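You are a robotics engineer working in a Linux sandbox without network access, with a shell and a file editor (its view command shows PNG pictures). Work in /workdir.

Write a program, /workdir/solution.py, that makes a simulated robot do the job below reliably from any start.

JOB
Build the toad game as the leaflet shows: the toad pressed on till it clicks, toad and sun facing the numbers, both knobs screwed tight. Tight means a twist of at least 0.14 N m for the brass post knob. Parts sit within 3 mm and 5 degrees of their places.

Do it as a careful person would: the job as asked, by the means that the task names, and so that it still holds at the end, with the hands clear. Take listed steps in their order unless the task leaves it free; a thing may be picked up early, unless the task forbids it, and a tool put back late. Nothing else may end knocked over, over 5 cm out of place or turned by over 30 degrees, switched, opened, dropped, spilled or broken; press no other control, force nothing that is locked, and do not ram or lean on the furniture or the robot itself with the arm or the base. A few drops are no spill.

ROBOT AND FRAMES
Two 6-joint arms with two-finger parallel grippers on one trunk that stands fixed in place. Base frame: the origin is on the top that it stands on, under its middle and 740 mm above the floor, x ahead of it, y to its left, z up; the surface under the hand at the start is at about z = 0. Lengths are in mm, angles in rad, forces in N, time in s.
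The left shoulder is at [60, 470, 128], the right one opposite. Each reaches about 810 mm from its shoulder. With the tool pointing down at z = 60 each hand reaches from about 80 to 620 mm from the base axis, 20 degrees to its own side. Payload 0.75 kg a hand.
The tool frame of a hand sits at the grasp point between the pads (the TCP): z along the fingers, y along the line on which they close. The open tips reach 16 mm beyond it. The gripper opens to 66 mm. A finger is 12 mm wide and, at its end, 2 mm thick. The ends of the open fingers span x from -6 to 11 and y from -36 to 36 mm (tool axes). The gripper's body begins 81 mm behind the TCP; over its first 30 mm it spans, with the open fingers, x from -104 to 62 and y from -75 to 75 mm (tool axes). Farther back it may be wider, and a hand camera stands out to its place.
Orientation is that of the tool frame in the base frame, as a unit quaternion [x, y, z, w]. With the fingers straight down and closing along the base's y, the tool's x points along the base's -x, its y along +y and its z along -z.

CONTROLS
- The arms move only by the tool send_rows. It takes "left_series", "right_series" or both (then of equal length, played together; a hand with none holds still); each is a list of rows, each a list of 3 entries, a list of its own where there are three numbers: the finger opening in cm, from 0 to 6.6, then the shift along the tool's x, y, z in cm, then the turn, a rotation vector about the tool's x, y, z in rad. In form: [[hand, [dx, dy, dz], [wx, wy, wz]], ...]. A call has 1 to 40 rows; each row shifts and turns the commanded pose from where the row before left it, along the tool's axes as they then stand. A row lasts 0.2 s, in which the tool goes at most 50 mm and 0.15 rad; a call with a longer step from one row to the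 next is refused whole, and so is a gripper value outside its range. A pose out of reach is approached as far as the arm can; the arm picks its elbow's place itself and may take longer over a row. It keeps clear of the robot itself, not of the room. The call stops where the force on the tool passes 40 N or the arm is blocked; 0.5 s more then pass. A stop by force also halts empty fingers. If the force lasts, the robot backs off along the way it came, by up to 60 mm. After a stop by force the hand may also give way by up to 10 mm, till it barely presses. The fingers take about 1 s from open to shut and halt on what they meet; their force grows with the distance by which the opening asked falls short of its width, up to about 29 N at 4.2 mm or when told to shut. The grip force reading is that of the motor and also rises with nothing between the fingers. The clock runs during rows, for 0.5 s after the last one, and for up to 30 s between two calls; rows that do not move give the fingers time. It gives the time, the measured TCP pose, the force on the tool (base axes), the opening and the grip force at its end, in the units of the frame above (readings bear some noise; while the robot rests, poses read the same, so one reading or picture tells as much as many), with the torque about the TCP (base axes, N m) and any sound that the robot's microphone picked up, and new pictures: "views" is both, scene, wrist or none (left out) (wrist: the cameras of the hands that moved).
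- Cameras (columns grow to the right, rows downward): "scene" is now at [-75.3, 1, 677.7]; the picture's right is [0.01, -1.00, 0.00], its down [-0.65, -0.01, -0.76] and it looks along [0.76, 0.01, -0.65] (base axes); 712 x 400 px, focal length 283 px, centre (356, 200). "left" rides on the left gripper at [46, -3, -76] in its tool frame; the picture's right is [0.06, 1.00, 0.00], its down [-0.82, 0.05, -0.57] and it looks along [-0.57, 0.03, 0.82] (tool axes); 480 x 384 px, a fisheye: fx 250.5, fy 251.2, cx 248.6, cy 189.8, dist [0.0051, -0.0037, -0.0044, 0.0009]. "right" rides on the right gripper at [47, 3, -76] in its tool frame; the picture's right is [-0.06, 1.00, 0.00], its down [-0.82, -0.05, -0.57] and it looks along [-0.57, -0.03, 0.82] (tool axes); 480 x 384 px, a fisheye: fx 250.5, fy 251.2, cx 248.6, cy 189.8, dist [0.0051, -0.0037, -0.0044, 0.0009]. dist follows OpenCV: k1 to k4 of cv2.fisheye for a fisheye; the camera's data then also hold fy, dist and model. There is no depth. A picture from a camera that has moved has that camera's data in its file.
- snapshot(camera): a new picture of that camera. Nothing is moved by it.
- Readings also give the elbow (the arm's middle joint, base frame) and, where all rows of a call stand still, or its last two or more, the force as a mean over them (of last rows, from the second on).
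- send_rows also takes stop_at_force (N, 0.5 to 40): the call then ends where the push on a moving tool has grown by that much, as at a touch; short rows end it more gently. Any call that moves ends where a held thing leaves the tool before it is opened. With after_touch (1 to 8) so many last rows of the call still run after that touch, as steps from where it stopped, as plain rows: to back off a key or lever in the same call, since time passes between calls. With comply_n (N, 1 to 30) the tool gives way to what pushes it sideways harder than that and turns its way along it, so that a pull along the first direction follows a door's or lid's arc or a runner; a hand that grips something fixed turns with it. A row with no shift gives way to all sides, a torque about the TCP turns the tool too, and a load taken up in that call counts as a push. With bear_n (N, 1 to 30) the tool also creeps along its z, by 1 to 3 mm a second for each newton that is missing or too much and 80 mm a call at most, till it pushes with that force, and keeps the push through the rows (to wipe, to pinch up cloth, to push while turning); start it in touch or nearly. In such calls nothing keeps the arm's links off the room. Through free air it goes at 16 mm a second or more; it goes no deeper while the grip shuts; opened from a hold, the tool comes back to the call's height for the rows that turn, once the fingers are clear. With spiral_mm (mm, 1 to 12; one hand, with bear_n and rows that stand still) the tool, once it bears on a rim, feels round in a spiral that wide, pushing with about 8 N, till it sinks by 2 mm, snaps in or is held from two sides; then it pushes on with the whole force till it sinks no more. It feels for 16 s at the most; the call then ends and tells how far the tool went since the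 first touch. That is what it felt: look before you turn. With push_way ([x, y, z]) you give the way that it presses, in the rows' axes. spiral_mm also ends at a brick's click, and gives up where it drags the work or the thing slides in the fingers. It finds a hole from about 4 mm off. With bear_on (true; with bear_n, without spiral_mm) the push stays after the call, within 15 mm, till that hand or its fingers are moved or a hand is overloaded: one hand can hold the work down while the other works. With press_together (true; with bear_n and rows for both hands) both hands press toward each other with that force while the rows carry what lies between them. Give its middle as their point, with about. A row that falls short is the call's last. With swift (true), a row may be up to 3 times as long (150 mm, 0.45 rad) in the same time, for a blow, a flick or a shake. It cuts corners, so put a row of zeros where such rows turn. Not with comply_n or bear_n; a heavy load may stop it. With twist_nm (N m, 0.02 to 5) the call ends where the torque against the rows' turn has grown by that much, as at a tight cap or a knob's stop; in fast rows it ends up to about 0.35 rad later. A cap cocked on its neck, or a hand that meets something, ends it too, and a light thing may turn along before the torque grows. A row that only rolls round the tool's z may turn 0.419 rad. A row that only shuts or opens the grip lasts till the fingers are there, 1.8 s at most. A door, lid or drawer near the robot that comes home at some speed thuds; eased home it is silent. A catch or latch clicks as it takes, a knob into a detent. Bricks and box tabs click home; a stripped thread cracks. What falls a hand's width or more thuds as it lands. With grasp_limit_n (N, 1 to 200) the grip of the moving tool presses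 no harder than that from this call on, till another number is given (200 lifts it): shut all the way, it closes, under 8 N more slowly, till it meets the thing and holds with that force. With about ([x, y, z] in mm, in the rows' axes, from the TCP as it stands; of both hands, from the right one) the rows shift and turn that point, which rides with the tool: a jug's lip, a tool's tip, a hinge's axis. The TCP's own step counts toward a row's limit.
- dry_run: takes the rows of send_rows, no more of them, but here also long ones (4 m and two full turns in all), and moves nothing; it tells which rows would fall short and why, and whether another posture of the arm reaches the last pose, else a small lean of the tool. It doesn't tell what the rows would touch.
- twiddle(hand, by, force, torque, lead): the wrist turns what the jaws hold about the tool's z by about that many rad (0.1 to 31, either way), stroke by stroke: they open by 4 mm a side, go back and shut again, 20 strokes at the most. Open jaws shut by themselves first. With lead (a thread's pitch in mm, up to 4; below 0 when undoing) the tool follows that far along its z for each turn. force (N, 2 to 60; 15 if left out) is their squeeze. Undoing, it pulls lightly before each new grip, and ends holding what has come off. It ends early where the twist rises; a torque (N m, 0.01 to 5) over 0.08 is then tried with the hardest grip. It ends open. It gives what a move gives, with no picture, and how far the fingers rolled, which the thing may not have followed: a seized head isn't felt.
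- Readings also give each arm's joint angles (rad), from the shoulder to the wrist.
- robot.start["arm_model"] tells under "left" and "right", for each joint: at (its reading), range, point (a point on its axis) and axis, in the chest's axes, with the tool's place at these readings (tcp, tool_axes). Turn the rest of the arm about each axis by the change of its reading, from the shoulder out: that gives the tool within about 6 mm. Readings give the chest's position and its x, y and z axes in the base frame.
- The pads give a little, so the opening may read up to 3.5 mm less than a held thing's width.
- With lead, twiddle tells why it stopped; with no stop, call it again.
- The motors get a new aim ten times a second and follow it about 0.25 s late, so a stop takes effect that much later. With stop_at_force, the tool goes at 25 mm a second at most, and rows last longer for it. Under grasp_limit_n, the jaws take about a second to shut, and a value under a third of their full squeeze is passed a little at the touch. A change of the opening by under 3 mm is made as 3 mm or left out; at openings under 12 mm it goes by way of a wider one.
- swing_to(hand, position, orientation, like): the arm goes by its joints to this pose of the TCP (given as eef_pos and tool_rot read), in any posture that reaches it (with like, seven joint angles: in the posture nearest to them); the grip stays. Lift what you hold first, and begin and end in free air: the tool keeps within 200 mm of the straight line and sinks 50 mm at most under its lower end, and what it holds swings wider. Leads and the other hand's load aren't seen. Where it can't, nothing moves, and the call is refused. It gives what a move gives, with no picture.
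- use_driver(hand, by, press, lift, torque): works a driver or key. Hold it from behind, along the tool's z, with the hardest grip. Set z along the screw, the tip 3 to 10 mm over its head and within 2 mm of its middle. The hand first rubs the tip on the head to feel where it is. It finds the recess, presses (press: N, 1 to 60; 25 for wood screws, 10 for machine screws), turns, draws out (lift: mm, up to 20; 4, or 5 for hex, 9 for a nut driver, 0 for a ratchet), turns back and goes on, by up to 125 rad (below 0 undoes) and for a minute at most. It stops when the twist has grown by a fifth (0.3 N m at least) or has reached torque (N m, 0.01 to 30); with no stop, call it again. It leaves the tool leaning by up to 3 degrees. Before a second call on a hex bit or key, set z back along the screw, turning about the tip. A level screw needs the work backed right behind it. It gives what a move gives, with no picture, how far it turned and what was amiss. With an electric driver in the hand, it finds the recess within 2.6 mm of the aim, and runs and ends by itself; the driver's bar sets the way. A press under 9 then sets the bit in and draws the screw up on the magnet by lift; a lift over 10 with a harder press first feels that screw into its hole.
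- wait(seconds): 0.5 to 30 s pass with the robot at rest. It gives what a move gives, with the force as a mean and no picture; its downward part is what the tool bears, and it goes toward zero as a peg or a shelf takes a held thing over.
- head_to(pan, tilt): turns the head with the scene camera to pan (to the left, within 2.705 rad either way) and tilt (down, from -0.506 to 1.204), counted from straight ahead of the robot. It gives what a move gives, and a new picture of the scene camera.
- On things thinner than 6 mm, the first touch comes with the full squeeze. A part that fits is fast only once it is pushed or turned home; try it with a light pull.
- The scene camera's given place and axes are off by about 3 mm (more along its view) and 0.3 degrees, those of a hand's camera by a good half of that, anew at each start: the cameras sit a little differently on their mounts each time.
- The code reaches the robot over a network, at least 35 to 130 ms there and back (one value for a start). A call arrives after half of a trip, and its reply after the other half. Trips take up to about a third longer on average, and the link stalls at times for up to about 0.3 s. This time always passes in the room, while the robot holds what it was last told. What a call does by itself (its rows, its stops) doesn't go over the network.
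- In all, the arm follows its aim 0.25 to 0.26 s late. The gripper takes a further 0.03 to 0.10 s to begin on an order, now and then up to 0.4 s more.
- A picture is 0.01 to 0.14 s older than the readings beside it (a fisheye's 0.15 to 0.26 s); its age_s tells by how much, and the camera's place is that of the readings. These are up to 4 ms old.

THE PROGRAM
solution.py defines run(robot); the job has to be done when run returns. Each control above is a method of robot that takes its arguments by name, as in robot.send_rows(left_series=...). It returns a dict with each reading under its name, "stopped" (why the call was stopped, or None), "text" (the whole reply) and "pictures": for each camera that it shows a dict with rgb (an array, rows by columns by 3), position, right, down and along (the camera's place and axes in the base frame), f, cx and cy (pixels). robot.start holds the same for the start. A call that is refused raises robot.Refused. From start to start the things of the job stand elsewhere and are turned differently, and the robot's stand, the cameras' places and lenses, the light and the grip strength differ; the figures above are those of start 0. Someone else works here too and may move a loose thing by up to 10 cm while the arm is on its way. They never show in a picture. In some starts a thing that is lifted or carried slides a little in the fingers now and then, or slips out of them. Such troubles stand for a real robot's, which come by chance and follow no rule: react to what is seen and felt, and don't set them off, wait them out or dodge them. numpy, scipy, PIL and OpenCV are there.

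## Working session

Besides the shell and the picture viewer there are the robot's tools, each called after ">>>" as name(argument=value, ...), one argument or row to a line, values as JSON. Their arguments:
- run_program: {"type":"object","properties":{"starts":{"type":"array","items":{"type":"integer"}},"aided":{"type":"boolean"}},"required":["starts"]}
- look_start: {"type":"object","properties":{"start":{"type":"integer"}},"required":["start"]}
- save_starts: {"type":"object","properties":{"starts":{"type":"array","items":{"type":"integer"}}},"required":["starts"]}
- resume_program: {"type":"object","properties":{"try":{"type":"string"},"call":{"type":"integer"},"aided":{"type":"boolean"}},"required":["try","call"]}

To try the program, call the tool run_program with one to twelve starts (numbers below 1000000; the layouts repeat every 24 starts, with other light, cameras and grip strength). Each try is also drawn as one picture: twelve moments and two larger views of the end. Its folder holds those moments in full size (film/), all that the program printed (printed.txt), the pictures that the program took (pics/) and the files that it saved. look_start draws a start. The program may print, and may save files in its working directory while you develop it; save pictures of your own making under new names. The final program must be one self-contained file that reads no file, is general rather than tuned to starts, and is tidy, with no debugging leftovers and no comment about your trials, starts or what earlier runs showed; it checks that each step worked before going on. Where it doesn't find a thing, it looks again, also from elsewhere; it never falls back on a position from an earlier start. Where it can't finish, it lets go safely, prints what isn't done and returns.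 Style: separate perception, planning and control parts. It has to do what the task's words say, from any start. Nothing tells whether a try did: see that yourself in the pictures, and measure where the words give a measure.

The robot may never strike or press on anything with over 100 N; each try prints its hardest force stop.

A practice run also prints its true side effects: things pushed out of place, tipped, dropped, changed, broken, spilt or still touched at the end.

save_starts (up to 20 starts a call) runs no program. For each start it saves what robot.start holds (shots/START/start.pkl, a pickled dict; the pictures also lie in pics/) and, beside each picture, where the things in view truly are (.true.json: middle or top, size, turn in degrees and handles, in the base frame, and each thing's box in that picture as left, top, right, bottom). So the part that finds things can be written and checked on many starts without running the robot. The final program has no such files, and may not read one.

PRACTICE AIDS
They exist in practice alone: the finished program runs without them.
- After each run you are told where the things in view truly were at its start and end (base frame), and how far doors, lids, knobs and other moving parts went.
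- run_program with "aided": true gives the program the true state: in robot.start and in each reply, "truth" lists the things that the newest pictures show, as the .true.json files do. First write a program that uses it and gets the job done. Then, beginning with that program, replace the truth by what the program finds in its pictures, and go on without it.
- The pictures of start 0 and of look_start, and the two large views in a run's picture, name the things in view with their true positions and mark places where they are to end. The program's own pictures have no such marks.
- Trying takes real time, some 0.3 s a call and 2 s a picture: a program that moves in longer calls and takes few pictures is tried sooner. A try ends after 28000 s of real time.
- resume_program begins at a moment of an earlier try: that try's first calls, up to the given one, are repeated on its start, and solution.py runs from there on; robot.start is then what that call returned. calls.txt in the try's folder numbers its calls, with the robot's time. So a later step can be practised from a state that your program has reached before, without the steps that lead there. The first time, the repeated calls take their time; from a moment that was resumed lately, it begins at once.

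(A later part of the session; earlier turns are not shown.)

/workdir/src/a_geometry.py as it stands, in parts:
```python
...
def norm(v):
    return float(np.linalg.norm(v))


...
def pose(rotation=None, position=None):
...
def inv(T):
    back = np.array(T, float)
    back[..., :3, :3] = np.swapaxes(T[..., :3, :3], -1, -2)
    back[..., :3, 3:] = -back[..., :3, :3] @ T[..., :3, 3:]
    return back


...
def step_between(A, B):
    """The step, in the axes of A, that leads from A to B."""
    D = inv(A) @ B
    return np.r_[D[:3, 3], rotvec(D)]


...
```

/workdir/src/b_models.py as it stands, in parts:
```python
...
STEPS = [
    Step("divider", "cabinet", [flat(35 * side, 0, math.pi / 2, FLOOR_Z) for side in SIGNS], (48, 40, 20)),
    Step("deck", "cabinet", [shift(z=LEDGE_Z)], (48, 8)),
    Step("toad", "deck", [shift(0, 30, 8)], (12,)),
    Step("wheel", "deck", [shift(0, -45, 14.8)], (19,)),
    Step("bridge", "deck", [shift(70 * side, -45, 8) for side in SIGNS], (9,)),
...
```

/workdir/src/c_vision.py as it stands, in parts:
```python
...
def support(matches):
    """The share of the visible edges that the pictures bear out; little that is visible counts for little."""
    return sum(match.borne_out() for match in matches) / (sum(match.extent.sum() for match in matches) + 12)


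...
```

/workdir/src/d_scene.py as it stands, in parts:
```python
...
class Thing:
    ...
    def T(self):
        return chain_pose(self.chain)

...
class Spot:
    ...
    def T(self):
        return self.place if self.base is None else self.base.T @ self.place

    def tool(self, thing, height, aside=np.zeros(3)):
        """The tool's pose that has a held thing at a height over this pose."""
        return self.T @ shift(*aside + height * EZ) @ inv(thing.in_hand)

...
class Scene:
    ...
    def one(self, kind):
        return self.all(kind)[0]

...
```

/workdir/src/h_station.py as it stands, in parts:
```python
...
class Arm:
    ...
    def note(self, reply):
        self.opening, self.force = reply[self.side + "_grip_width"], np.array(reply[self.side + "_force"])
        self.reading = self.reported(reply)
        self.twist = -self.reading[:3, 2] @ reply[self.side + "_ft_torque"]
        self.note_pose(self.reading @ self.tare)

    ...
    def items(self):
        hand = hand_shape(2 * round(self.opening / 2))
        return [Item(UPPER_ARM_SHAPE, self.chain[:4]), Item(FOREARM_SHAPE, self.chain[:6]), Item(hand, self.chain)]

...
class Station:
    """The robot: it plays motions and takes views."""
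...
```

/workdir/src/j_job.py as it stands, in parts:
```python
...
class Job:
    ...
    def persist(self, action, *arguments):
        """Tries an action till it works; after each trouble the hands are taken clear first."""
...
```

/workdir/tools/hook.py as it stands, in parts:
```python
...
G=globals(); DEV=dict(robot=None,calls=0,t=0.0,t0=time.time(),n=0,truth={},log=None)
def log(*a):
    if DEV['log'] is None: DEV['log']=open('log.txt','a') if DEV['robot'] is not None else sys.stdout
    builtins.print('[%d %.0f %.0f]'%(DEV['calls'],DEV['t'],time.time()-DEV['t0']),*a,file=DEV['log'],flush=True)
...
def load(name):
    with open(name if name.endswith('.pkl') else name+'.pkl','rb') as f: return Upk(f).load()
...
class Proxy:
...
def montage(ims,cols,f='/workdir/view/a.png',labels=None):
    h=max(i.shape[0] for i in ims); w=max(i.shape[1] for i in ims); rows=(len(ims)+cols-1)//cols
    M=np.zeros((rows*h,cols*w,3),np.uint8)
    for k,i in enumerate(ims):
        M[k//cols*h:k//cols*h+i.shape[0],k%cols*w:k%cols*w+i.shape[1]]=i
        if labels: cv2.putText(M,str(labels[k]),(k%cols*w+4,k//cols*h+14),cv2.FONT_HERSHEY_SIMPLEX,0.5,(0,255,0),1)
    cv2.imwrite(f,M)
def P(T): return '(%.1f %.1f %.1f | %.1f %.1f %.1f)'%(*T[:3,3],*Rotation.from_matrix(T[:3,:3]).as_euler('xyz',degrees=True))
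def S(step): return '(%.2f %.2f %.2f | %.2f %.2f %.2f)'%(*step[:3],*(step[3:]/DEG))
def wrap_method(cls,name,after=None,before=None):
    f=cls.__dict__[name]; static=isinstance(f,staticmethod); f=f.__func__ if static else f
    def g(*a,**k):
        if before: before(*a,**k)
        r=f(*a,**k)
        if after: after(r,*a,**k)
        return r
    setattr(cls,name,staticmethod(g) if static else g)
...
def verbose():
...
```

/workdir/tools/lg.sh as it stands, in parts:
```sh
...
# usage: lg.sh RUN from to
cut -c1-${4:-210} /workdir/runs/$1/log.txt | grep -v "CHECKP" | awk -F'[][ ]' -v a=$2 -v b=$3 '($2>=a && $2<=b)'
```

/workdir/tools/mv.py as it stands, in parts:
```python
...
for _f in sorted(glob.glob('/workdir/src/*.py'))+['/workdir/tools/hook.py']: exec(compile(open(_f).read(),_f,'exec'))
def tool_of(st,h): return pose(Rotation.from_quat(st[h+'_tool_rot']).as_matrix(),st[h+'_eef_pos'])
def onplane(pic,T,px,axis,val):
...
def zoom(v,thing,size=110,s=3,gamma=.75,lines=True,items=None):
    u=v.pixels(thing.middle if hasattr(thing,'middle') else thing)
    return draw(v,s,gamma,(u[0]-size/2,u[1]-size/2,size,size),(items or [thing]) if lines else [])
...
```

View /workdir/view/a.png

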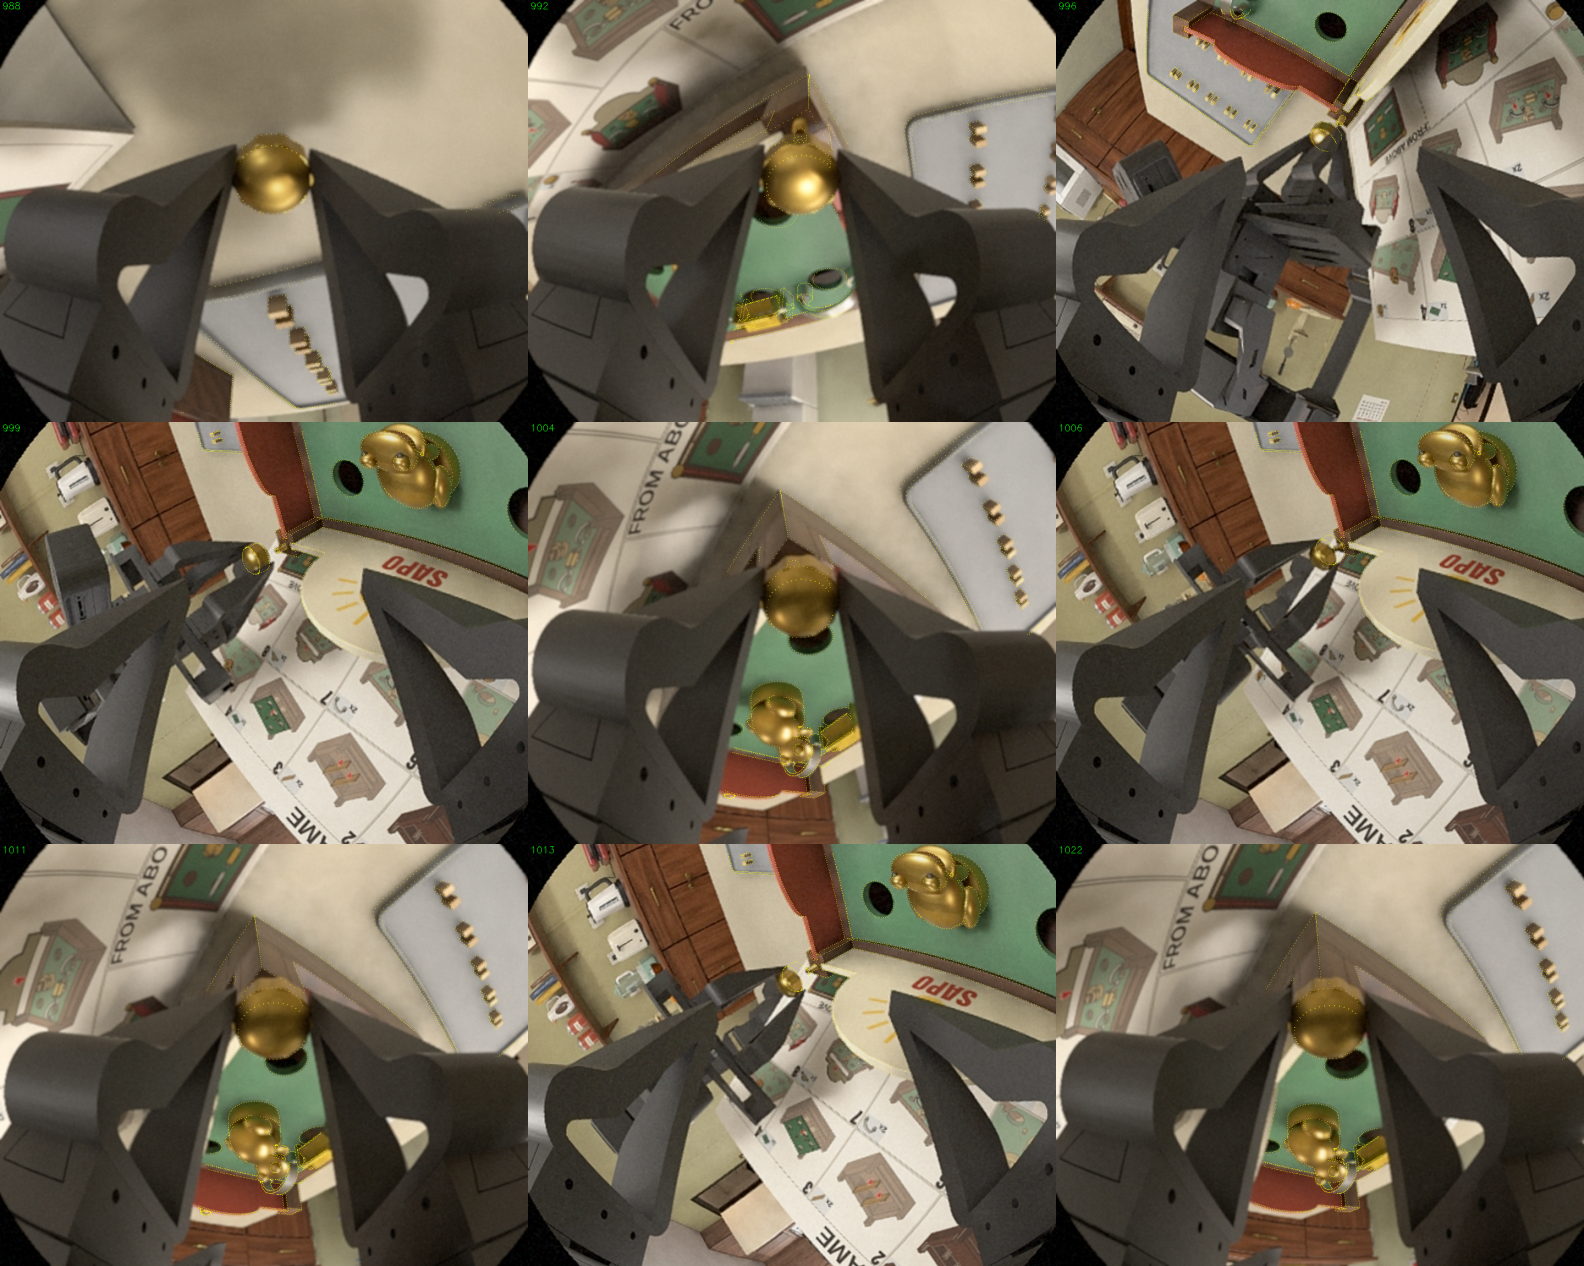

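```bash
cd /workdir; cat src/c_vision.py
```

```text
# =============================================================================
# PERCEPTION: pictures, and models fitted to their edges and colours
# =============================================================================
# Ranges of log(red / green), log(blue / green) and log(green), each taken relative to the table top.
COLOURS = {
    "wood": ((0.11, 0.62), (-0.6, 0.15), (-4.0, -0.25)), "pale": ((0.06, 0.5), (-0.6, -0.04), (-2.0, 0.4)),
    "red": ((0.5, 2.5), (-0.6, 0.35), (-4.0, 0.0)), "green": ((-1.2, -0.25), (-0.5, 0.15), (-3.0, 0.3)),
    "brass": ((-0.1, 0.45), (-3.0, -0.33), (-2.5, 0.5)), "yellow": ((-0.1, 0.3), (-3.0, -0.38), (-1.6, 0.5)),
    "cream": ((-0.06, 0.12), (-0.25, 0.06), (-1.1, 0.5)), "grey": ((-0.2, 0.0), (0.07, 0.32), (-1.2, 0.2)),
    "chrome": ((-0.25, 0.13), (-0.17, 0.4), (-2.2, 1.5)),
}


class Picture:
    """One picture with its lens; points are given in the camera's frame (right, down, along)."""

    def __init__(self, data):
        self.rgb = np.asarray(data["rgb"])
        self.height, self.width = self.rgb.shape[:2]
        self.focal = np.array([data["f"], data.get("fy", data["f"])], float)
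        self.middle = np.array([data["cx"], data["cy"]], float) - 0.5
        self.lens = np.asarray(data["dist"], float) if data.get("model") == "fisheye" else None
        axes = Rotation.from_matrix(np.c_[data["right"], data["down"], data["along"]]).as_matrix()
        self.reported = pose(axes, data["position"])
        tone = np.sqrt(self.rgb.astype(np.float32) / 255 + 0.02)
        self.tone = cv2.GaussianBlur(tone, (0, 0), 0.6)
        self.white = np.array([190.0, 172.0, 140.0])
        self._maps = {}

    def colour_map(self, colour):
        """How well each pixel fits a colour, from 0 to 1."""
        if colour not in self._maps:
            red, green, blue = np.log((cv2.GaussianBlur(self.rgb.astype(np.float32), (0, 0), 0.7) + 2) / self.white).T
            fits = [np.clip(0.5 + np.minimum(value - low, high - value) / fade, 0, 1)
                    for value, (low, high), fade in zip((red - green, blue - green, green), COLOURS[colour], (0.08, 0.1, 0.3))]
            fits += [self.standing_out().T] if colour == "chrome" else []
            self._maps[colour] = np.ascontiguousarray(np.prod(fits, axis=0).T, np.float32)
        return self._maps[colour]

    def standing_out(self):
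        """How far each pixel differs from the ground round it, from 0 to 1."""
        tone = np.minimum(250 * self.tone, 255).astype(np.uint8)
        differences = [250 * self.tone - 0.5 - cv2.medianBlur(tone, size) for size in (31, 71)]
        contrast = np.max([np.abs(d).mean(2) + 2 * np.abs(d[..., 0] - d[..., 2]) for d in differences], axis=0)
        return cv2.GaussianBlur(np.clip((contrast - 8) / 14, 0, 1), (0, 0), 0.8)

    def edge_maps(self, blur):
        """For eight directions, by how much each pixel is more of an edge than its surroundings."""
        if blur not in self._maps:
            smooth = cv2.GaussianBlur(self.tone, (0, 0), 0.6)
            gx, gy = (cv2.Sobel(smooth, cv2.CV_32F, dx, 1 - dx, scale=1 / 8) for dx in (1, 0))
            xx, xy, yy = (gx * gx).mean(2), (gx * gy).mean(2), (gy * gy).mean(2)
            angle, strength = 0.5 * np.arctan2(2 * xy, xx - yy), (xx + yy) / (xx + yy + 0.015 ** 2)
            layers = [(strength * np.cos(angle - k * math.pi / 8) ** 8).astype(np.float32) for k in range(8)]
            self._maps[blur] = np.array([cv2.GaussianBlur(a, (0, 0), blur) - cv2.GaussianBlur(a, (0, 0), 3 * blur + 2) for a in layers]) * blur
        return self._maps[blur]

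    def _bend(self, angle):
        k, square = self.lens, angle * angle
        return angle * (1 + square * (k[0] + square * (k[1] + square * (k[2] + square * k[3]))))

    def project(self, points):
        if self.lens is None:
            return points[..., :2] / np.maximum(points[..., 2:], 1.0) * self.focal + self.middle
        side = np.maximum(np.hypot(points[..., 0], points[..., 1]), 1e-9)
        bent = self._bend(np.minimum(np.arctan2(side, points[..., 2]), 1.7))
        return points[..., :2] * (bent / side)[..., None] * self.focal + self.middle

    def rays(self, pixels):
        plane = (np.asarray(pixels, float) - self.middle) / self.focal
        if self.lens is None:
            return unit(np.concatenate([plane, np.ones_like(plane[..., :1])], axis=-1))
        bent = np.maximum(np.linalg.norm(plane, axis=-1, keepdims=True), 1e-9)
        angle = bent.copy()
        for _ in range(4):
            angle += bent - self._bend(angle)
        return np.concatenate([plane / bent * np.sin(angle), np.cos(angle)], axis=-1)

    def slopes(self, points):
        """How the pixels change with the points: n x 2 x 3."""
        here = self.project(points)
        return np.stack([(self.project(points + 0.01 * axis) - here) / 0.01 for axis in np.eye(3)], axis=-1)

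    def grid(self, step):
        """Every so many pixels, as rows by columns by 2."""
        return np.stack(np.meshgrid(np.arange(0, self.width, step), np.arange(0, self.height, step)), axis=-1) + (step - 1) / 2

    def contains(self, pixels, margin=3):
        inside = np.all((pixels >= margin) & (pixels <= np.array([self.width, self.height]) - 1 - margin), axis=-1)
        if self.lens is None:
            return inside
        return inside & (np.linalg.norm(pixels - self.middle, axis=-1) < 262 - margin)


def lookup(image, pixels):
    """The image at the pixels (... x 2), interpolated."""
    grid = pixels.reshape(-1, 2).astype(np.float32)
    count = len(grid)
    grid = np.resize(grid, (count // 512 + 1, 512, 2)) if count else np.zeros((1, 512, 2), np.float32)
    values = cv2.remap(image, grid, None, cv2.INTER_LINEAR, borderMode=cv2.BORDER_REPLICATE)
    return values.reshape(-1, *image.shape[2:])[:count].reshape(pixels.shape[:-1] + image.shape[2:])


class Link:
    """A pose that a fit may change; it is drawn back to its home."""
    pinned = False

    def __init__(self, T):
        self.set(T)
        self.covariance = np.zeros((6, 6))

    def set(self, T):
        self.T, self.home, self.pinned = T.copy(), T.copy(), False

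    def accept(self, looseness):
        """Moves the home, unless it is pinned, to where a fit has put the link, along the axes on which it is loose."""
        loose = np.r_[np.broadcast_to(looseness[0], 3) > 0.4, np.broadcast_to(looseness[1], 3) > 0.4]
        self.home = self.home @ step_pose(step_between(self.home, self.T) * loose * (not self.pinned))


def chain_pose(chain):
    return functools.reduce(np.matmul, [link.T for link in chain], np.eye(4))


class Item:
    """A shape at the end of a chain of links."""

    def __init__(self, shape, chain):
        self.shape, self.chain = shape, list(chain)

    @property
    def T(self):
        return chain_pose(self.chain)


class View:
    """A picture, the links to its camera, the items that may show in it, where it is blind, and its loose links."""

    def __init__(self, picture, chain, items=(), blind=None, free=()):
        self.picture, self.chain, self.items, self.free = picture, list(chain), list(items), dict(free)
        self.blind = np.zeros((picture.height, picture.width), np.uint8) if blind is None else blind

    @property
    def T(self):
        return chain_pose(self.chain)

    def pixels(self, points):
        return self.picture.project(apply(inv(self.T), points))

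    def first_hits(self, rays, items):
        """For rays from the camera (base axes), how many of their lengths away the nearest of some items lies."""
        eye, nearest = self.T[:3, 3], np.full(len(rays), np.inf)
        for item in items:
            back = inv(item.T)
            nearest = np.minimum(nearest, item.shape.hit(apply(back, eye), rays @ back[:3, :3].T))
        return nearest

    def in_sight(self, points):
        """Which points of the base frame the picture shows."""
        local = apply(inv(self.T), points)
        pixels = self.picture.project(local)
        shown = self.picture.contains(pixels) & (local[:, 2] > 5) & (lookup(self.blind, pixels) == 0)
        rays = points[shown] - self.T[:3, 3]
        shown[shown] = self.first_hits(rays, self.items) > 1 - 0.6 / np.linalg.norm(rays, axis=1)
        return shown

    def shows_well(self, points):
        """Which points of the ground a small thing would be seen on, whole and from near enough."""
        near = np.linalg.norm(points - self.T[:3, 3], axis=1) < 1.5 * self.picture.focal[0]
        return near & self.in_sight(points + 4 * EZ) & self.in_sight(points + 30 * EZ)

    def share_shown(self, item):
        """The share of an item that neither lies out of the picture nor behind something else."""
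        bare = View(self.picture, self.chain, self.others(item), self.blind)
        return bare.in_sight(apply(item.T, item.shape.centre + 0.85 * (item.shape.point[::5] - item.shape.centre))).mean()

    def depth_map(self, items, step=3):
        """How far each pixel sees among some items; 0 where the picture is blind."""
        grid = self.picture.grid(step)
        depth = self.first_hits(self.picture.rays(grid.reshape(-1, 2)) @ self.T[:3, :3].T, items).reshape(grid.shape[:2])
        depth = np.where(self.picture.contains(grid), depth, 0).repeat(step, 0).repeat(step, 1)
        return np.where(self.blind, 0, depth[:self.picture.height, :self.picture.width])

    def others(self, item):
        return [other for other in self.items if other.chain[-1] is not item.chain[-1]]

    def room_for(self, item):
        """How far each pixel sees without an item; 0 where it shows another thing of the same shape."""
        others = self.others(item)
        twins = self.depth_map([other for other in others if other.shape is item.shape])
        return np.where(ndimage.minimum_filter(np.where(twins > 0, twins, np.inf), 5) < np.inf, 0, self.depth_map(others))

    def unexplained(self, item):
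        """1 for each pixel, but 0 near the edges of things other than an item."""
        mask = np.ones(self.blind.shape, np.uint8)
        for other in self.others(item):
            index, shape = self.edges(other)[0], other.shape
            points = shape.point[index] + np.linspace(-0.4, 0.4, 5)[:, None, None] * shape.direction[index] * shape.length[index, None]
            pixels = self.pixels(apply(other.T, points.reshape(-1, 3)))
            column, row = np.round(pixels[self.picture.contains(pixels)]).astype(int).T
            mask[row, column] = 0
        return cv2.erode(mask, np.ones((3, 3), np.uint8))

    def edges(self, item):
        """The item's visible edge points: their index and the number of pixels that each stands for."""
        shape = item.shape
        to_camera = inv(self.T) @ item.T
        sight = unit(inv(to_camera)[:3, 3] - shape.point)
        a, b = np.sum(sight * shape.normal_a, axis=1), np.sum(sight * shape.normal_b, axis=1)
        index = np.flatnonzero(np.where(shape.soft, a * b < 0, (a > 0) | (b > 0)))
        index = index[self.in_sight(apply(item.T, shape.point[index] + 0.1 * (shape.normal_a[index] + shape.normal_b[index])))]
        ends = [self.picture.project(apply(to_camera, shape.point[index] + k * shape.direction[index])) for k in (0, 1)]
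        return index, np.linalg.norm(ends[1] - ends[0], axis=1) * shape.length[index]

    def colour_share(self, item):
        """How well the item's visible skin has its colours, and how many pixels it covers."""
        shape, T = item.shape, item.T
        stride = len(shape.skin) // 600 + 1
        skin, normal, colours = shape.skin[::stride], shape.skin_normal[::stride], shape.skin_colour[::stride]
        sight = apply(inv(T), self.T[:3, 3]) - skin
        facing = np.sum(unit(sight) * normal, axis=1)
        shown = (facing > 0.15) & np.isin(colours, list(COLOURS))
        shown[shown] = self.in_sight(apply(T, skin[shown] + 0.3 * normal[shown]))
        area = stride * facing * (2 * shape.spacing * self.picture.focal[0]) ** 2 / np.sum(sight ** 2, axis=1)
        pixels = self.pixels(apply(T, skin))
        good = sum(area[mine] @ lookup(self.picture.colour_map(colour), pixels[mine])
                   for colour in set(colours[shown]) for mine in [shown & (colours == colour)])
        return good / max(area[shown].sum(), 1e-9), area[shown].sum()


class EdgeMatch:
    """The edges of a picture that lie near the edge points of one item."""
    CANDIDATES = 4

    def __init__(self, view, item):
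        self.view, self.item = view, item
        self.index, self.extent = view.edges(item)
        self.points = item.shape.point[self.index]

    def seek(self, reach):
        view = self.view
        to_camera = inv(view.T) @ self.item.T
        self.origin = view.picture.project(apply(to_camera, self.points))
        tangent = unit(view.picture.project(apply(to_camera, self.points + self.item.shape.direction[self.index])) - self.origin)
        self.normal = np.c_[-tangent[:, 1], tangent[:, 0]]
        offsets = np.arange(-reach - 1.5, reach + 1.6, 0.5)
        line = self.origin[:, None] + offsets[:, None] * self.normal[:, None]
        profile = sum(lookup(view.picture.tone, line + k * tangent[:, None]) for k in (-1.5, 0, 1.5)) / 3
        slope = np.sqrt(np.mean((profile[:, 2:] - profile[:, :-2]) ** 2, axis=2))
        before, here, after = slope[:, :-2], slope[:, 1:-1], slope[:, 2:]
        strength = np.where((here > before) & (here >= after), here, 0)
        place = offsets[2:-2] + 0.25 * (before - after) / np.minimum(before - 2 * here + after, -1e-9)
        best = np.argsort(-strength, axis=1)[:, :self.CANDIDATES]
        strength = np.take_along_axis(strength, best, 1)
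        self.offset = np.where(strength > 0, np.take_along_axis(place, best, 1), 0)
        self.trust = strength ** 2 / (strength ** 2 + 0.012 ** 2) * np.sqrt(np.minimum(strength / 0.05, 1))

    def residuals(self, spread):
        """For each point: the way to the edge in pixels, how much it counts, and the point in the camera's frame."""
        local = apply(inv(self.view.T) @ self.item.T, self.points)
        misses = self.offset - np.sum((self.view.picture.project(local) - self.origin) * self.normal, axis=1)[:, None]
        shares = self.trust * np.exp(-0.5 * (misses / spread) ** 2)
        total = shares.sum(1)
        return (shares * misses).sum(1) / (total + 1e-9), total / (total + 0.15), local

    def borne_out(self):
        """The length in pixels of the item's edges that the picture bears out."""
        return float(self.residuals(0.7)[1] @ self.extent) / 0.87


def link_slopes(chain, sign, world, pull, columns, jacobian):
    """Adds how the residuals change with each free link of a chain."""
    T = np.eye(4)
    for link in chain:
        T = T @ link.T
        if link in columns:
            rows = np.c_[pull @ T[:3, :3], np.cross(world - T[:3, 3], pull) @ T[:3, :3]]
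            jacobian[:, columns[link]:columns[link] + 6] += sign * rows


COARSE_FIT, FINE_FIT = (4.0, 2.8, 1.8, 1.1, 0.7), (2.0, 1.1, 0.7)


def fit(sightings, free, spreads=FINE_FIT):
    """Moves the free links so that the items' edges meet those in the pictures.

    Sightings pair a view with an item; `free` tells for each link how far it may stray from its home,
    in mm and in degrees about its own axes. The spreads are the pixel tolerances of the rounds.
    """
    columns = {link: 6 * k for k, link in enumerate(free)}
    stiffness = np.concatenate([np.r_[np.broadcast_to(mm, 3), np.broadcast_to(deg, 3) * DEG] for mm, deg in free.values()]) ** -2.0
    for k, spread in enumerate(spreads):
        if k == 0 or spread == 1.1:
            matches = [EdgeMatch(view, item) for view, item in sightings]
        for match in matches:
            match.seek(math.ceil(2.5 * spread))
        for _ in range(3):
            hessian = np.diag(stiffness)
            push = stiffness * np.concatenate([step_between(link.T, link.home) for link in free])
            for match in matches:
                if not len(match.points):
                    continue
                miss, share, local = match.residuals(spread)
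                camera = match.view.T
                pull = np.einsum("ni,nij->nj", match.normal, match.view.picture.slopes(local)) @ camera[:3, :3].T
                jacobian = np.zeros((len(miss), len(push)))
                link_slopes(match.item.chain, 1, apply(camera, local), pull, columns, jacobian)
                link_slopes(match.view.chain, -1, apply(camera, local), pull, columns, jacobian)
                weighted = jacobian.T * (share * match.extent / (10 * spread ** 2))
                hessian += weighted @ jacobian
                push += weighted @ miss
            covariance = np.linalg.inv(hessian)
            step = covariance @ push
            for link, column in columns.items():
                link.T = link.T @ step_pose(step[column:column + 6])
                link.covariance = covariance[column:column + 6, column:column + 6]
    return matches


def support(matches):
    """The share of the visible edges that the pictures bear out; little that is visible counts for little."""
    return sum(match.borne_out() for match in matches) / (sum(match.extent.sum() for match in matches) + 12)


def pose_scores(picture, depth, fresh, shape, poses, count, blur):
    """For poses of a shape in the camera's frame: the sums of its edge and colour fits, and of their weights."""
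    def seen(points):
        local = apply(poses, points).astype(np.float32)
        pixels = picture.project(local)
        column = np.clip(pixels[..., 0] + 0.5, 0, picture.width - 1).astype(int)
        row = np.clip(pixels[..., 1] + 0.5, 0, picture.height - 1).astype(int)
        return local, pixels, row, column, (local[..., 2] > 5) & (np.linalg.norm(local, axis=-1) < depth[row, column] + 5)

    def facing(points, normals):
        return eyes @ normals.T - np.sum(points * normals, axis=1)

    eyes, random, sums = inv(poses)[:, :3, 3], np.random.default_rng(0), np.zeros((4, len(poses)))
    odds = shape.length * np.where(shape.soft, 0.5, 1)
    k = random.choice(len(odds), count * (4 if shape.soft.mean() > 0.5 else 1), p=odds / odds.sum())
    local, pixels, row, column, shown = seen(shape.point[k])
    a, b = facing(shape.point[k], shape.normal_a[k]), facing(shape.point[k], shape.normal_b[k])
    weight = shown * np.where(shape.soft[k], 2.0 * (a * b < 0), (a > 0) | (b > 0))
    along = picture.project(local + shape.direction[k] @ np.swapaxes(poses[:, :3, :3], 1, 2)) - pixels
    layer = np.round(np.arctan2(along[..., 1], along[..., 0]) * 8 / math.pi + 4).astype(int) % 8
    sums[0], sums[1] = np.sum(weight * fresh[row, column] * picture.edge_maps(blur)[layer, row, column], axis=1), weight.sum(1)
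    for colour in set(shape.skin_colour) & set(COLOURS):
        mine = np.flatnonzero(shape.skin_colour == colour)
        k = random.choice(mine, math.ceil(count * len(mine) / len(shape.skin)))
        _, _, row, column, shown = seen(shape.skin[k])
        weight = shown * np.maximum(facing(shape.skin[k], shape.skin_normal[k]), 0) / np.linalg.norm(eyes, axis=1)[:, None]
        sums[2] += np.sum(weight * picture.colour_map(colour)[row, column], axis=1)
        sums[3] += weight.sum(1)
    return sums


def ranks_within(groups):
    """For each entry, how many earlier ones belong to the same group."""
    order, ranks = np.argsort(groups, kind="stable"), np.zeros(len(groups), int)
    ranks[order] = np.arange(len(groups)) - np.searchsorted(groups[order], groups[order])
    return ranks


def best_poses(views, item, poses, keep, blur=1.6, cell=1e4):
    """Those of many poses of an item that suit the views best: no two of them alike, and few from one cell of the table."""
    def spread(poses, each):
        cells = np.floor(apply(poses, [shape.centre])[:, 0, :2] / cell + 0.5) @ (1000, 1)
        return poses[np.argsort(ranks_within(cells) // each, kind="stable")]

    shape = item.shape
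    masks = [(view.room_for(item), view.unexplained(item) if shape.radius < 50 else view.blind == 0) for view in views]
    for count, survivors in ((24, len(poses) // 12 + 300), (90, 300), (400, 300)):
        sums = np.hstack([sum(pose_scores(view.picture, *mask, shape, inv(view.T) @ poses[k:k + 1500], count, blur)
                              for view, mask in zip(views, masks)) for k in range(0, len(poses), 1500)])
        scores = sums[0] / (sums[1] + 0.15 * count) + 0.8 * sums[2] / (sums[3] + 0.04 * count)
        poses = spread(poses[np.argsort(-scores)], survivors // 20)[:survivors]
    chosen, corners = [], np.array(list(itertools.product(*zip(shape.low, shape.high))))
    while len(poses) and len(chosen) < 6 * keep:
        chosen.append(poses[0])
        apart = np.min([np.linalg.norm(apply(poses, corners) - apply(poses[0] @ S, corners), axis=-1).max(1) for S in shape.symmetries], axis=0)
        poses = poses[apart > 5 + 0.08 * shape.radius]
    return spread(np.array(chosen), 2)[:keep]
```

```bash
cd /workdir; cat > /tmp/z.py <<'E'
exec(open('/workdir/tools/mv.py').read())
run=sys.argv[1]; kind=sys.argv[2]; size=int(sys.argv[3]); s=int(sys.argv[4]); ims=[];lab=[]
for n in sys.argv[5:]:
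    v=load('/workdir/runs/%s/v%03d'%(run,int(n)))
    th=[i for i in v.items if isinstance(i,Thing) and i.kind==kind]; th=[t for t in th if t.held] or th
    th=min(th,key=lambda t:norm(t.middle-v.T[:3,3]))
    its=[i for i in v.items if isinstance(i,Thing) and i.kind!='leaflet']
    ims+=[zoom(v,th,size,s,lines=False),zoom(v,th,size,s,items=its)]; lab+=[n,'%.0f mm'%norm(th.middle-v.T[:3,3])]
montage(ims,4,labels=lab)
E
python3 /tmp/z.py 051_start154 knob 90 4 992 996 999 1004 1006 1013 1022 1024
```

```text
(no output)
```

View /workdir/view/a.png

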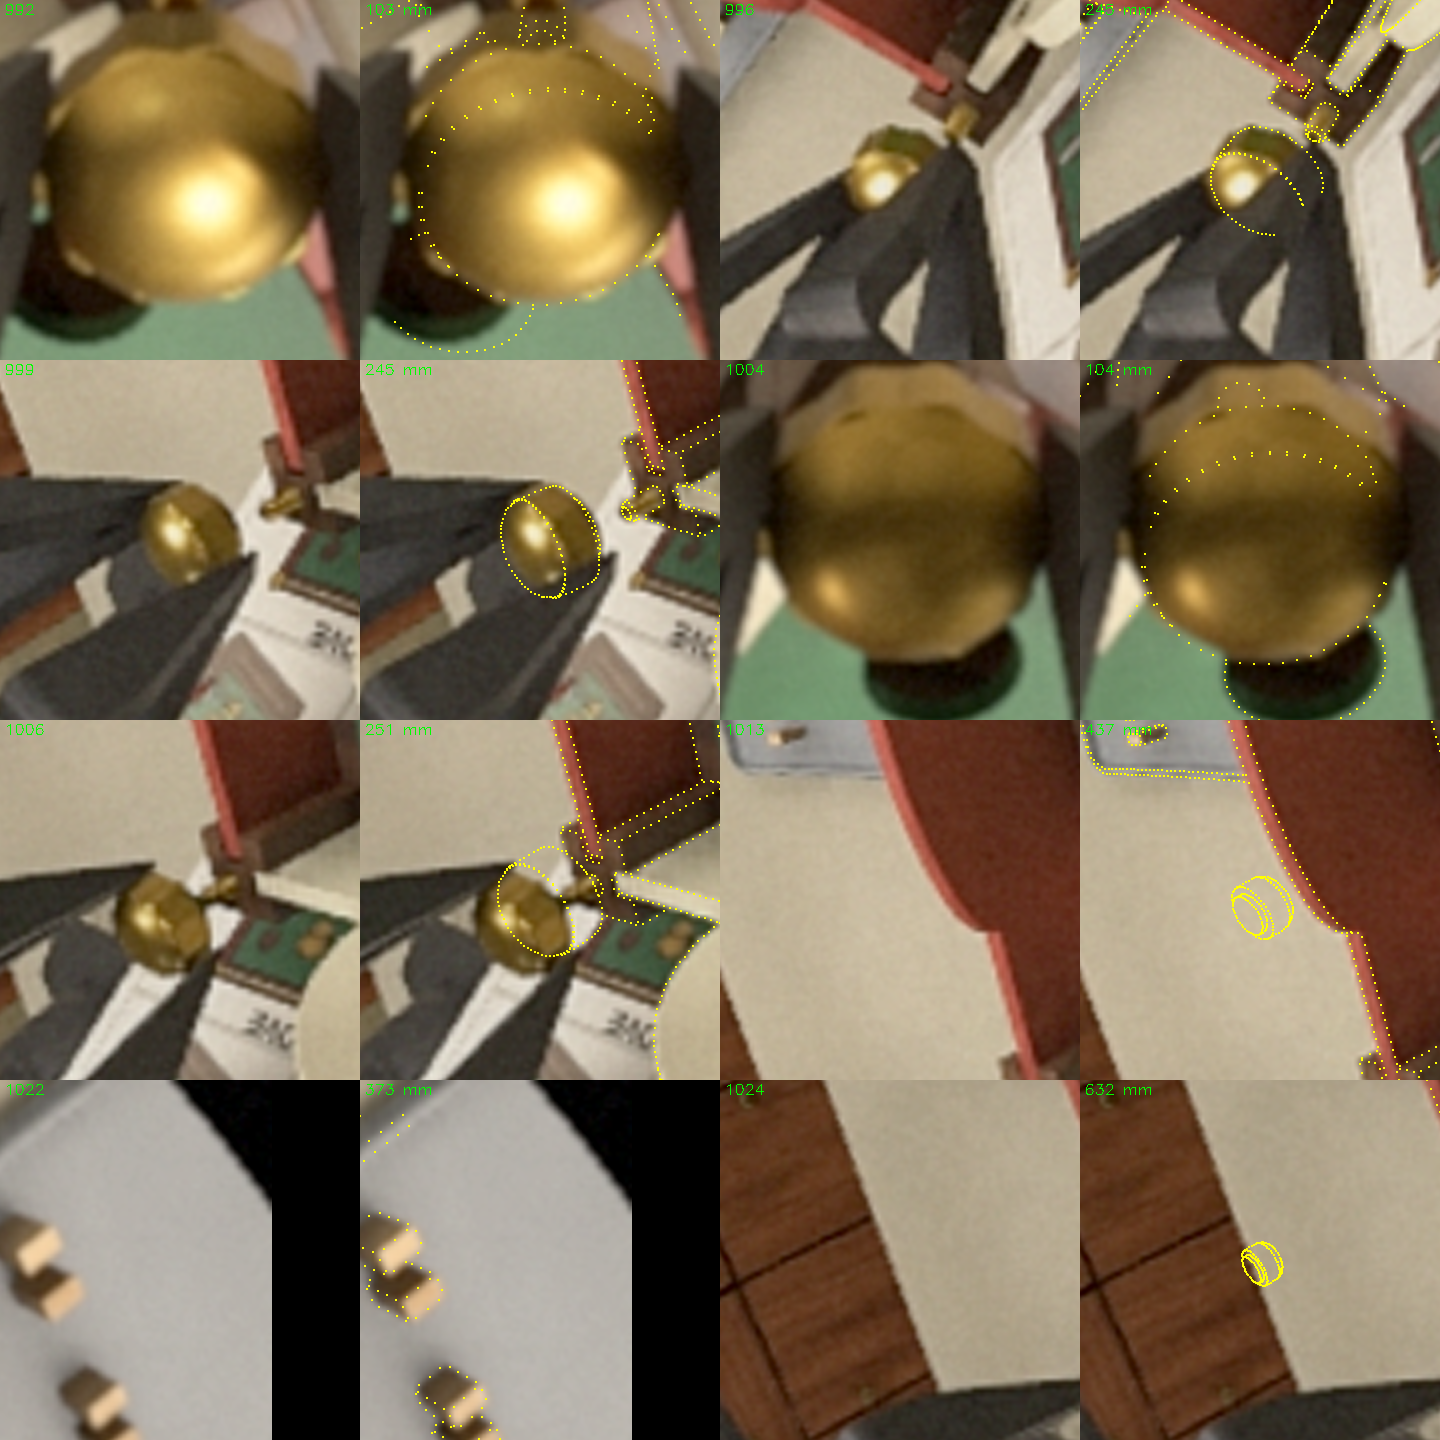

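```bash
cd /workdir; df -h . | tail -1; du -sh runs; ls runs/051_start154 | grep -v "^v[0-9]" | tr '\n' ' '; ls runs/051_start154/pics | sed -n 400,406p; sed -n 990,994p runs/051_start154/calls.txt | cut -c1-600; cat runs/051_start154/pics/$(ls runs/051_start154/pics | grep json | sed -n 200p) | head -c 1500; sed -n 150,200p tools/hook.py; cat tools/build.py
```

```text
/dev/vda        252G  8.4G   73G  11% /
6.7G	runs
c0.pkl c1195.pkl c1200.pkl c170.pkl c269.pkl c346.pkl c406.pkl c45.pkl c487.pkl c575.pkl c639.pkl c738.pkl c81.pkl c841.pkl c898.pkl c975.pkl calls.txt film film.png log.txt pics printed.txt solution.py 715_left.png
717_right.json
717_right.png
724_left.json
724_left.png
726_right.json
726_right.png
990 1440.2 s swing_to
991 1441.2 s wait
992 1441.3 s snapshot
993 1442.9 s send_rows
994 1446.5 s send_rows
{"position": [460.1, 63.7, 153.9], "right": [0.9815, 0.0812, 0.1736], "down": [-0.123, -0.4276, 0.8956], "along": [0.147, -0.9003, -0.4096], "f": 250.5, "cx": 248.6, "cy": 189.8, "fy": 251.2, "dist": [0.0051, -0.0037, -0.0044, 0.0009], "model": "fisheye", "age_s": 0.186}        if not skip: J.build()
        else:
            for step in STEPS:
                if J.open_places[step.kind] and (step.kind!='toad' or not any(k.middle[1]>100 for k in J.scene.all('knob'))): J.take_step(step)
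                while J.open_places[step.kind]: J.persist(J.build_in,step)
    except Trouble as e: print('Stopped',e)
    J.persist(J.clear_hands); print('open',{k:len(v) for k,v in J.open_places.items() if v},'calls',DEV['calls'],'t %.0f'%DEV['t'],'real %.0f'%(time.time()-DEV['t0']))
def pin_all(sc):
    for st in STEPS[:7]:
        for t in sc.all(st.kind):
            if t.carrier is not None and getattr(t.carrier,'kind','')==st.base:
                b=sc.one(st.base); t.pin(Spot(b,b.T@min(st.places,key=lambda p:norm(p[:3,3]-t.link.T[:3,3]))))
import sys,glob
src='\n\n'.join(open(f).read().strip('\n')+'\n' for f in sorted(glob.glob('/workdir/src/*.py')))
if len(sys.argv)>1:
    src+='\n\n'+open('/workdir/tools/hook.py').read()+'\n\n'+open('/workdir/tools/%s.py'%sys.argv[1]).read()
open('/workdir/solution.py','w').write(src); compile(src,'solution.py','exec'); print(src.count('\n'),'lines')
```

```bash
cd /workdir; cat > tools/rp.py <<'E'
# offline replay from a checkpoint with the recorded pictures
exec(open('/workdir/tools/mv.py').read())
import re
class End(BaseException): pass
class Replay:
    class Refused(Exception): pass
    def __init__(s,run,first,last,J):
        s.d='/workdir/runs/'+run; s.J=J; s.n=first; s.last=last
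        s.pics=sorted((int(m[1]),m[2]) for f in os.listdir(s.d+'/pics') for m in [re.match(r'(\d+)_(\w+)\.json',f)] if m)
        calls={int(l.split()[0]):l.split()[3] for l in open(s.d+'/calls.txt') if l[0].isdigit()}
        s.pics=[p for p in s.pics if calls.get(p[0])=='snapshot']
        s.grips=[(int(m[1]),eval(m[2])) for l in open(s.d+'/log.txt') for m in [re.match(r'\[(\d+) .*fingers 0 (\[.*\])',l)] if m]
        s.state={a.side:dict(T=a.reading@a.tare,w=a.opening) for a in J.station.arms}; s.start=dict(t=0)
    def data(s,n,c):
        d=json.load(open('%s/pics/%03d_%s.json'%(s.d,n,c))); d['rgb']=cv2.imread('%s/pics/%03d_%s.png'%(s.d,n,c))[:,:,::-1].copy(); return d
    def place(s,side,n):
        a=s.J.station.arms[side=='right']; d=json.load(open('%s/pics/%03d_%s.json'%(s.d,n,side)))
        s.state[side]['T']=pose(Rotation.from_matrix(np.c_[d['right'],d['down'],d['along']]).as_matrix(),d['position'])@inv(a.nominal_mount)
    def reply(s):
        r=dict(stopped=None,text='',t=0)
        for k,v in s.state.items(): r.update({k+'_eef_pos':v['T'][:3,3],k+'_tool_rot':Rotation.from_matrix(v['T'][:3,:3]).as_quat(),k+'_grip_width':v['w'],k+'_force':[0,0,0],k+'_ft_torque':[0,0,0]})
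        return r
    def ahead(s,side):
        nx=[p for p in s.pics if p[0]>s.n and p[1]==side]
        if nx: s.place(side,nx[0][0])
    def free(s,side,T):
        a=s.J.station.arms[side=='right']; s.state[side]['T']=T
    def snapshot(s,camera):
        nx=[p for p in s.pics if p[0]>s.n]
        if not nx or nx[0][0]>s.last: raise End
        if nx[0][1]!=camera: log('!! wanted',camera,'recorded',nx[0])
        n=next(p[0] for p in nx if p[1]==camera); s.n=n; DEV['calls']=n-1
        if camera!='scene':
            s.place(camera,n); s.J.station.arms[camera=='right'].note(s.reply())
        r=s.reply(); r['pictures']={camera:s.data(n,camera)}; DEV['calls']=n; return r
    def wait(s,seconds): return s.reply()
    def head_to(s,**k): return s.reply()
    def swing_to(s,**k): return s.reply()
    def send_rows(s,**k):
        for side in ('left','right'):
            if side+'_series' in k:
                w=k[side+'_series'][-1][0]*10
                if w: s.state[side]['w']=w
                elif s.state[side].get('asked',1)!=0 and s.J.station.arms[side=='right'].load is None:
                    s.state[side]['w']=next(g[1][0] for g in s.grips if g[0]>s.n)
                s.state[side]['asked']=w
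        return s.reply()
def replay(run,first,last):
    J=load('/workdir/runs/%s/c%d'%(run,first)); R=J.station.robot=Replay(run,first,last,J); DEV['J']=J; DEV['log']=sys.stdout; DEV['calls']=first
    def follow(st,paths,*a,**k):
        for arm,path in paths.items(): R.state[arm.side]['T']=arm.commanded=arm.linkage.tool(path[-1]-arm.offsets)
        for arm in st.arms: arm.tare=np.eye(4); arm.note(R.reply())
    Station.follow=follow
    G['flush']=lambda n=0:None; G['mark']=lambda J:None
    return J
def go(J,kind):
    try: J.persist(J.build_in,next(s for s in STEPS if s.kind==kind))
    except End: pass
E
cat > /tmp/r1.py <<'E'
exec(open('/workdir/tools/rp.py').read())
verbose(); J=replay('051_start154',975,1030)
def rf(r,s,views,*a,**k):
    log('   refine',len(views),[S(step_between(np.eye(4),a.drift.T)) for a in J.station.arms],P(s.one('cabinet').T),[(m.item.kind[:5],int(m.extent.sum()),round(support([m]),2)) for m in r if m.view is views[-1] and m.extent.sum()>0])
wrap_method(Scene,'refine',rf)
go(J,'knob')
E
python3 /tmp/r1.py 2>&1 | cut -c1-420
```

```text
[975 0 0] ===== build_in knob
[975 0 0] !! wanted scene recorded (1004, 'right')
Traceback (most recent call last):
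  File "/tmp/r1.py", line 6, in <module>
    go(J,'knob')
    ~~^^^^^^^^^^
  File "<string>", line 57, in go
  File "/workdir/tools/hook.py", line 74, in g
    r=f(*a,**k)
  File "/workdir/src/j_job.py", line 20, in persist
    return action(*arguments)
  File "/workdir/src/j_job.py", line 70, in build_in
    self.scout.check_table()
    ~~~~~~~~~~~~~~~~~~~~~~^^
  File "/workdir/tools/hook.py", line 74, in g
    r=f(*a,**k)
  File "/workdir/src/i_skills.py", line 179, in check_table
    if doubtful(self.station.look()):
                ~~~~~~~~~~~~~~~~~^^
  File "/workdir/tools/hook.py", line 74, in g
    r=f(*a,**k)
  File "/workdir/src/h_station.py", line 195, in look
    picture = Picture(self.robot.snapshot(camera=camera)["pictures"][camera])
                      ~~~~~~~~~~~~~~~~~~~^^^^^^^^^^^^^^^
  File "<string>", line 32, in snapshot
StopIteration
```

```bash
cd /workdir; ls runs/051_start154/pics | grep json | sort -n | awk -F_ '$1>965 && $1<1045' | tr '\n' ' '; sed -n 974,1002p runs/051_start154/calls.txt | tr '\n' ';'; ls runs/051_start154/pics | wc -l
```

```text
977_right.json 982_left.json 985_left.json 993_left.json 995_right.json 1002_left.json 1004_right.json 1017_left.json 1018_right.json 1019_scene.json 1023_left.json 1026_left.json 1031_left.json 1035_left.json 1039_right.json 1042_right.json 974 1393.8 s snapshot;975 1393.9 s snapshot;976 1395.4 s snapshot;977 1419.3 s send_rows;978 1427.3 s send_rows;979 1428.4 s wait;980 1428.4 s snapshot;981 1430.0 s send_rows;982 1431.0 s wait;983 1431.1 s snapshot;984 1432.5 s send_rows;985 1433.7 s send_rows;986 1435.0 s send_rows;987 1436.1 s wait;988 1436.1 s snapshot;989 1439.4 s send_rows;990 1440.2 s swing_to;991 1441.2 s wait;992 1441.3 s snapshot;993 1442.9 s send_rows;994 1446.5 s send_rows;995 1447.6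 s wait;996 1447.6 s snapshot;997 1451.2 s send_rows;998 1452.3 s wait;999 1452.3 s snapshot;1000 1463.0 s send_rows;1001 1463.8 s swing_to;1002 1464.5 s swing_to;532
```

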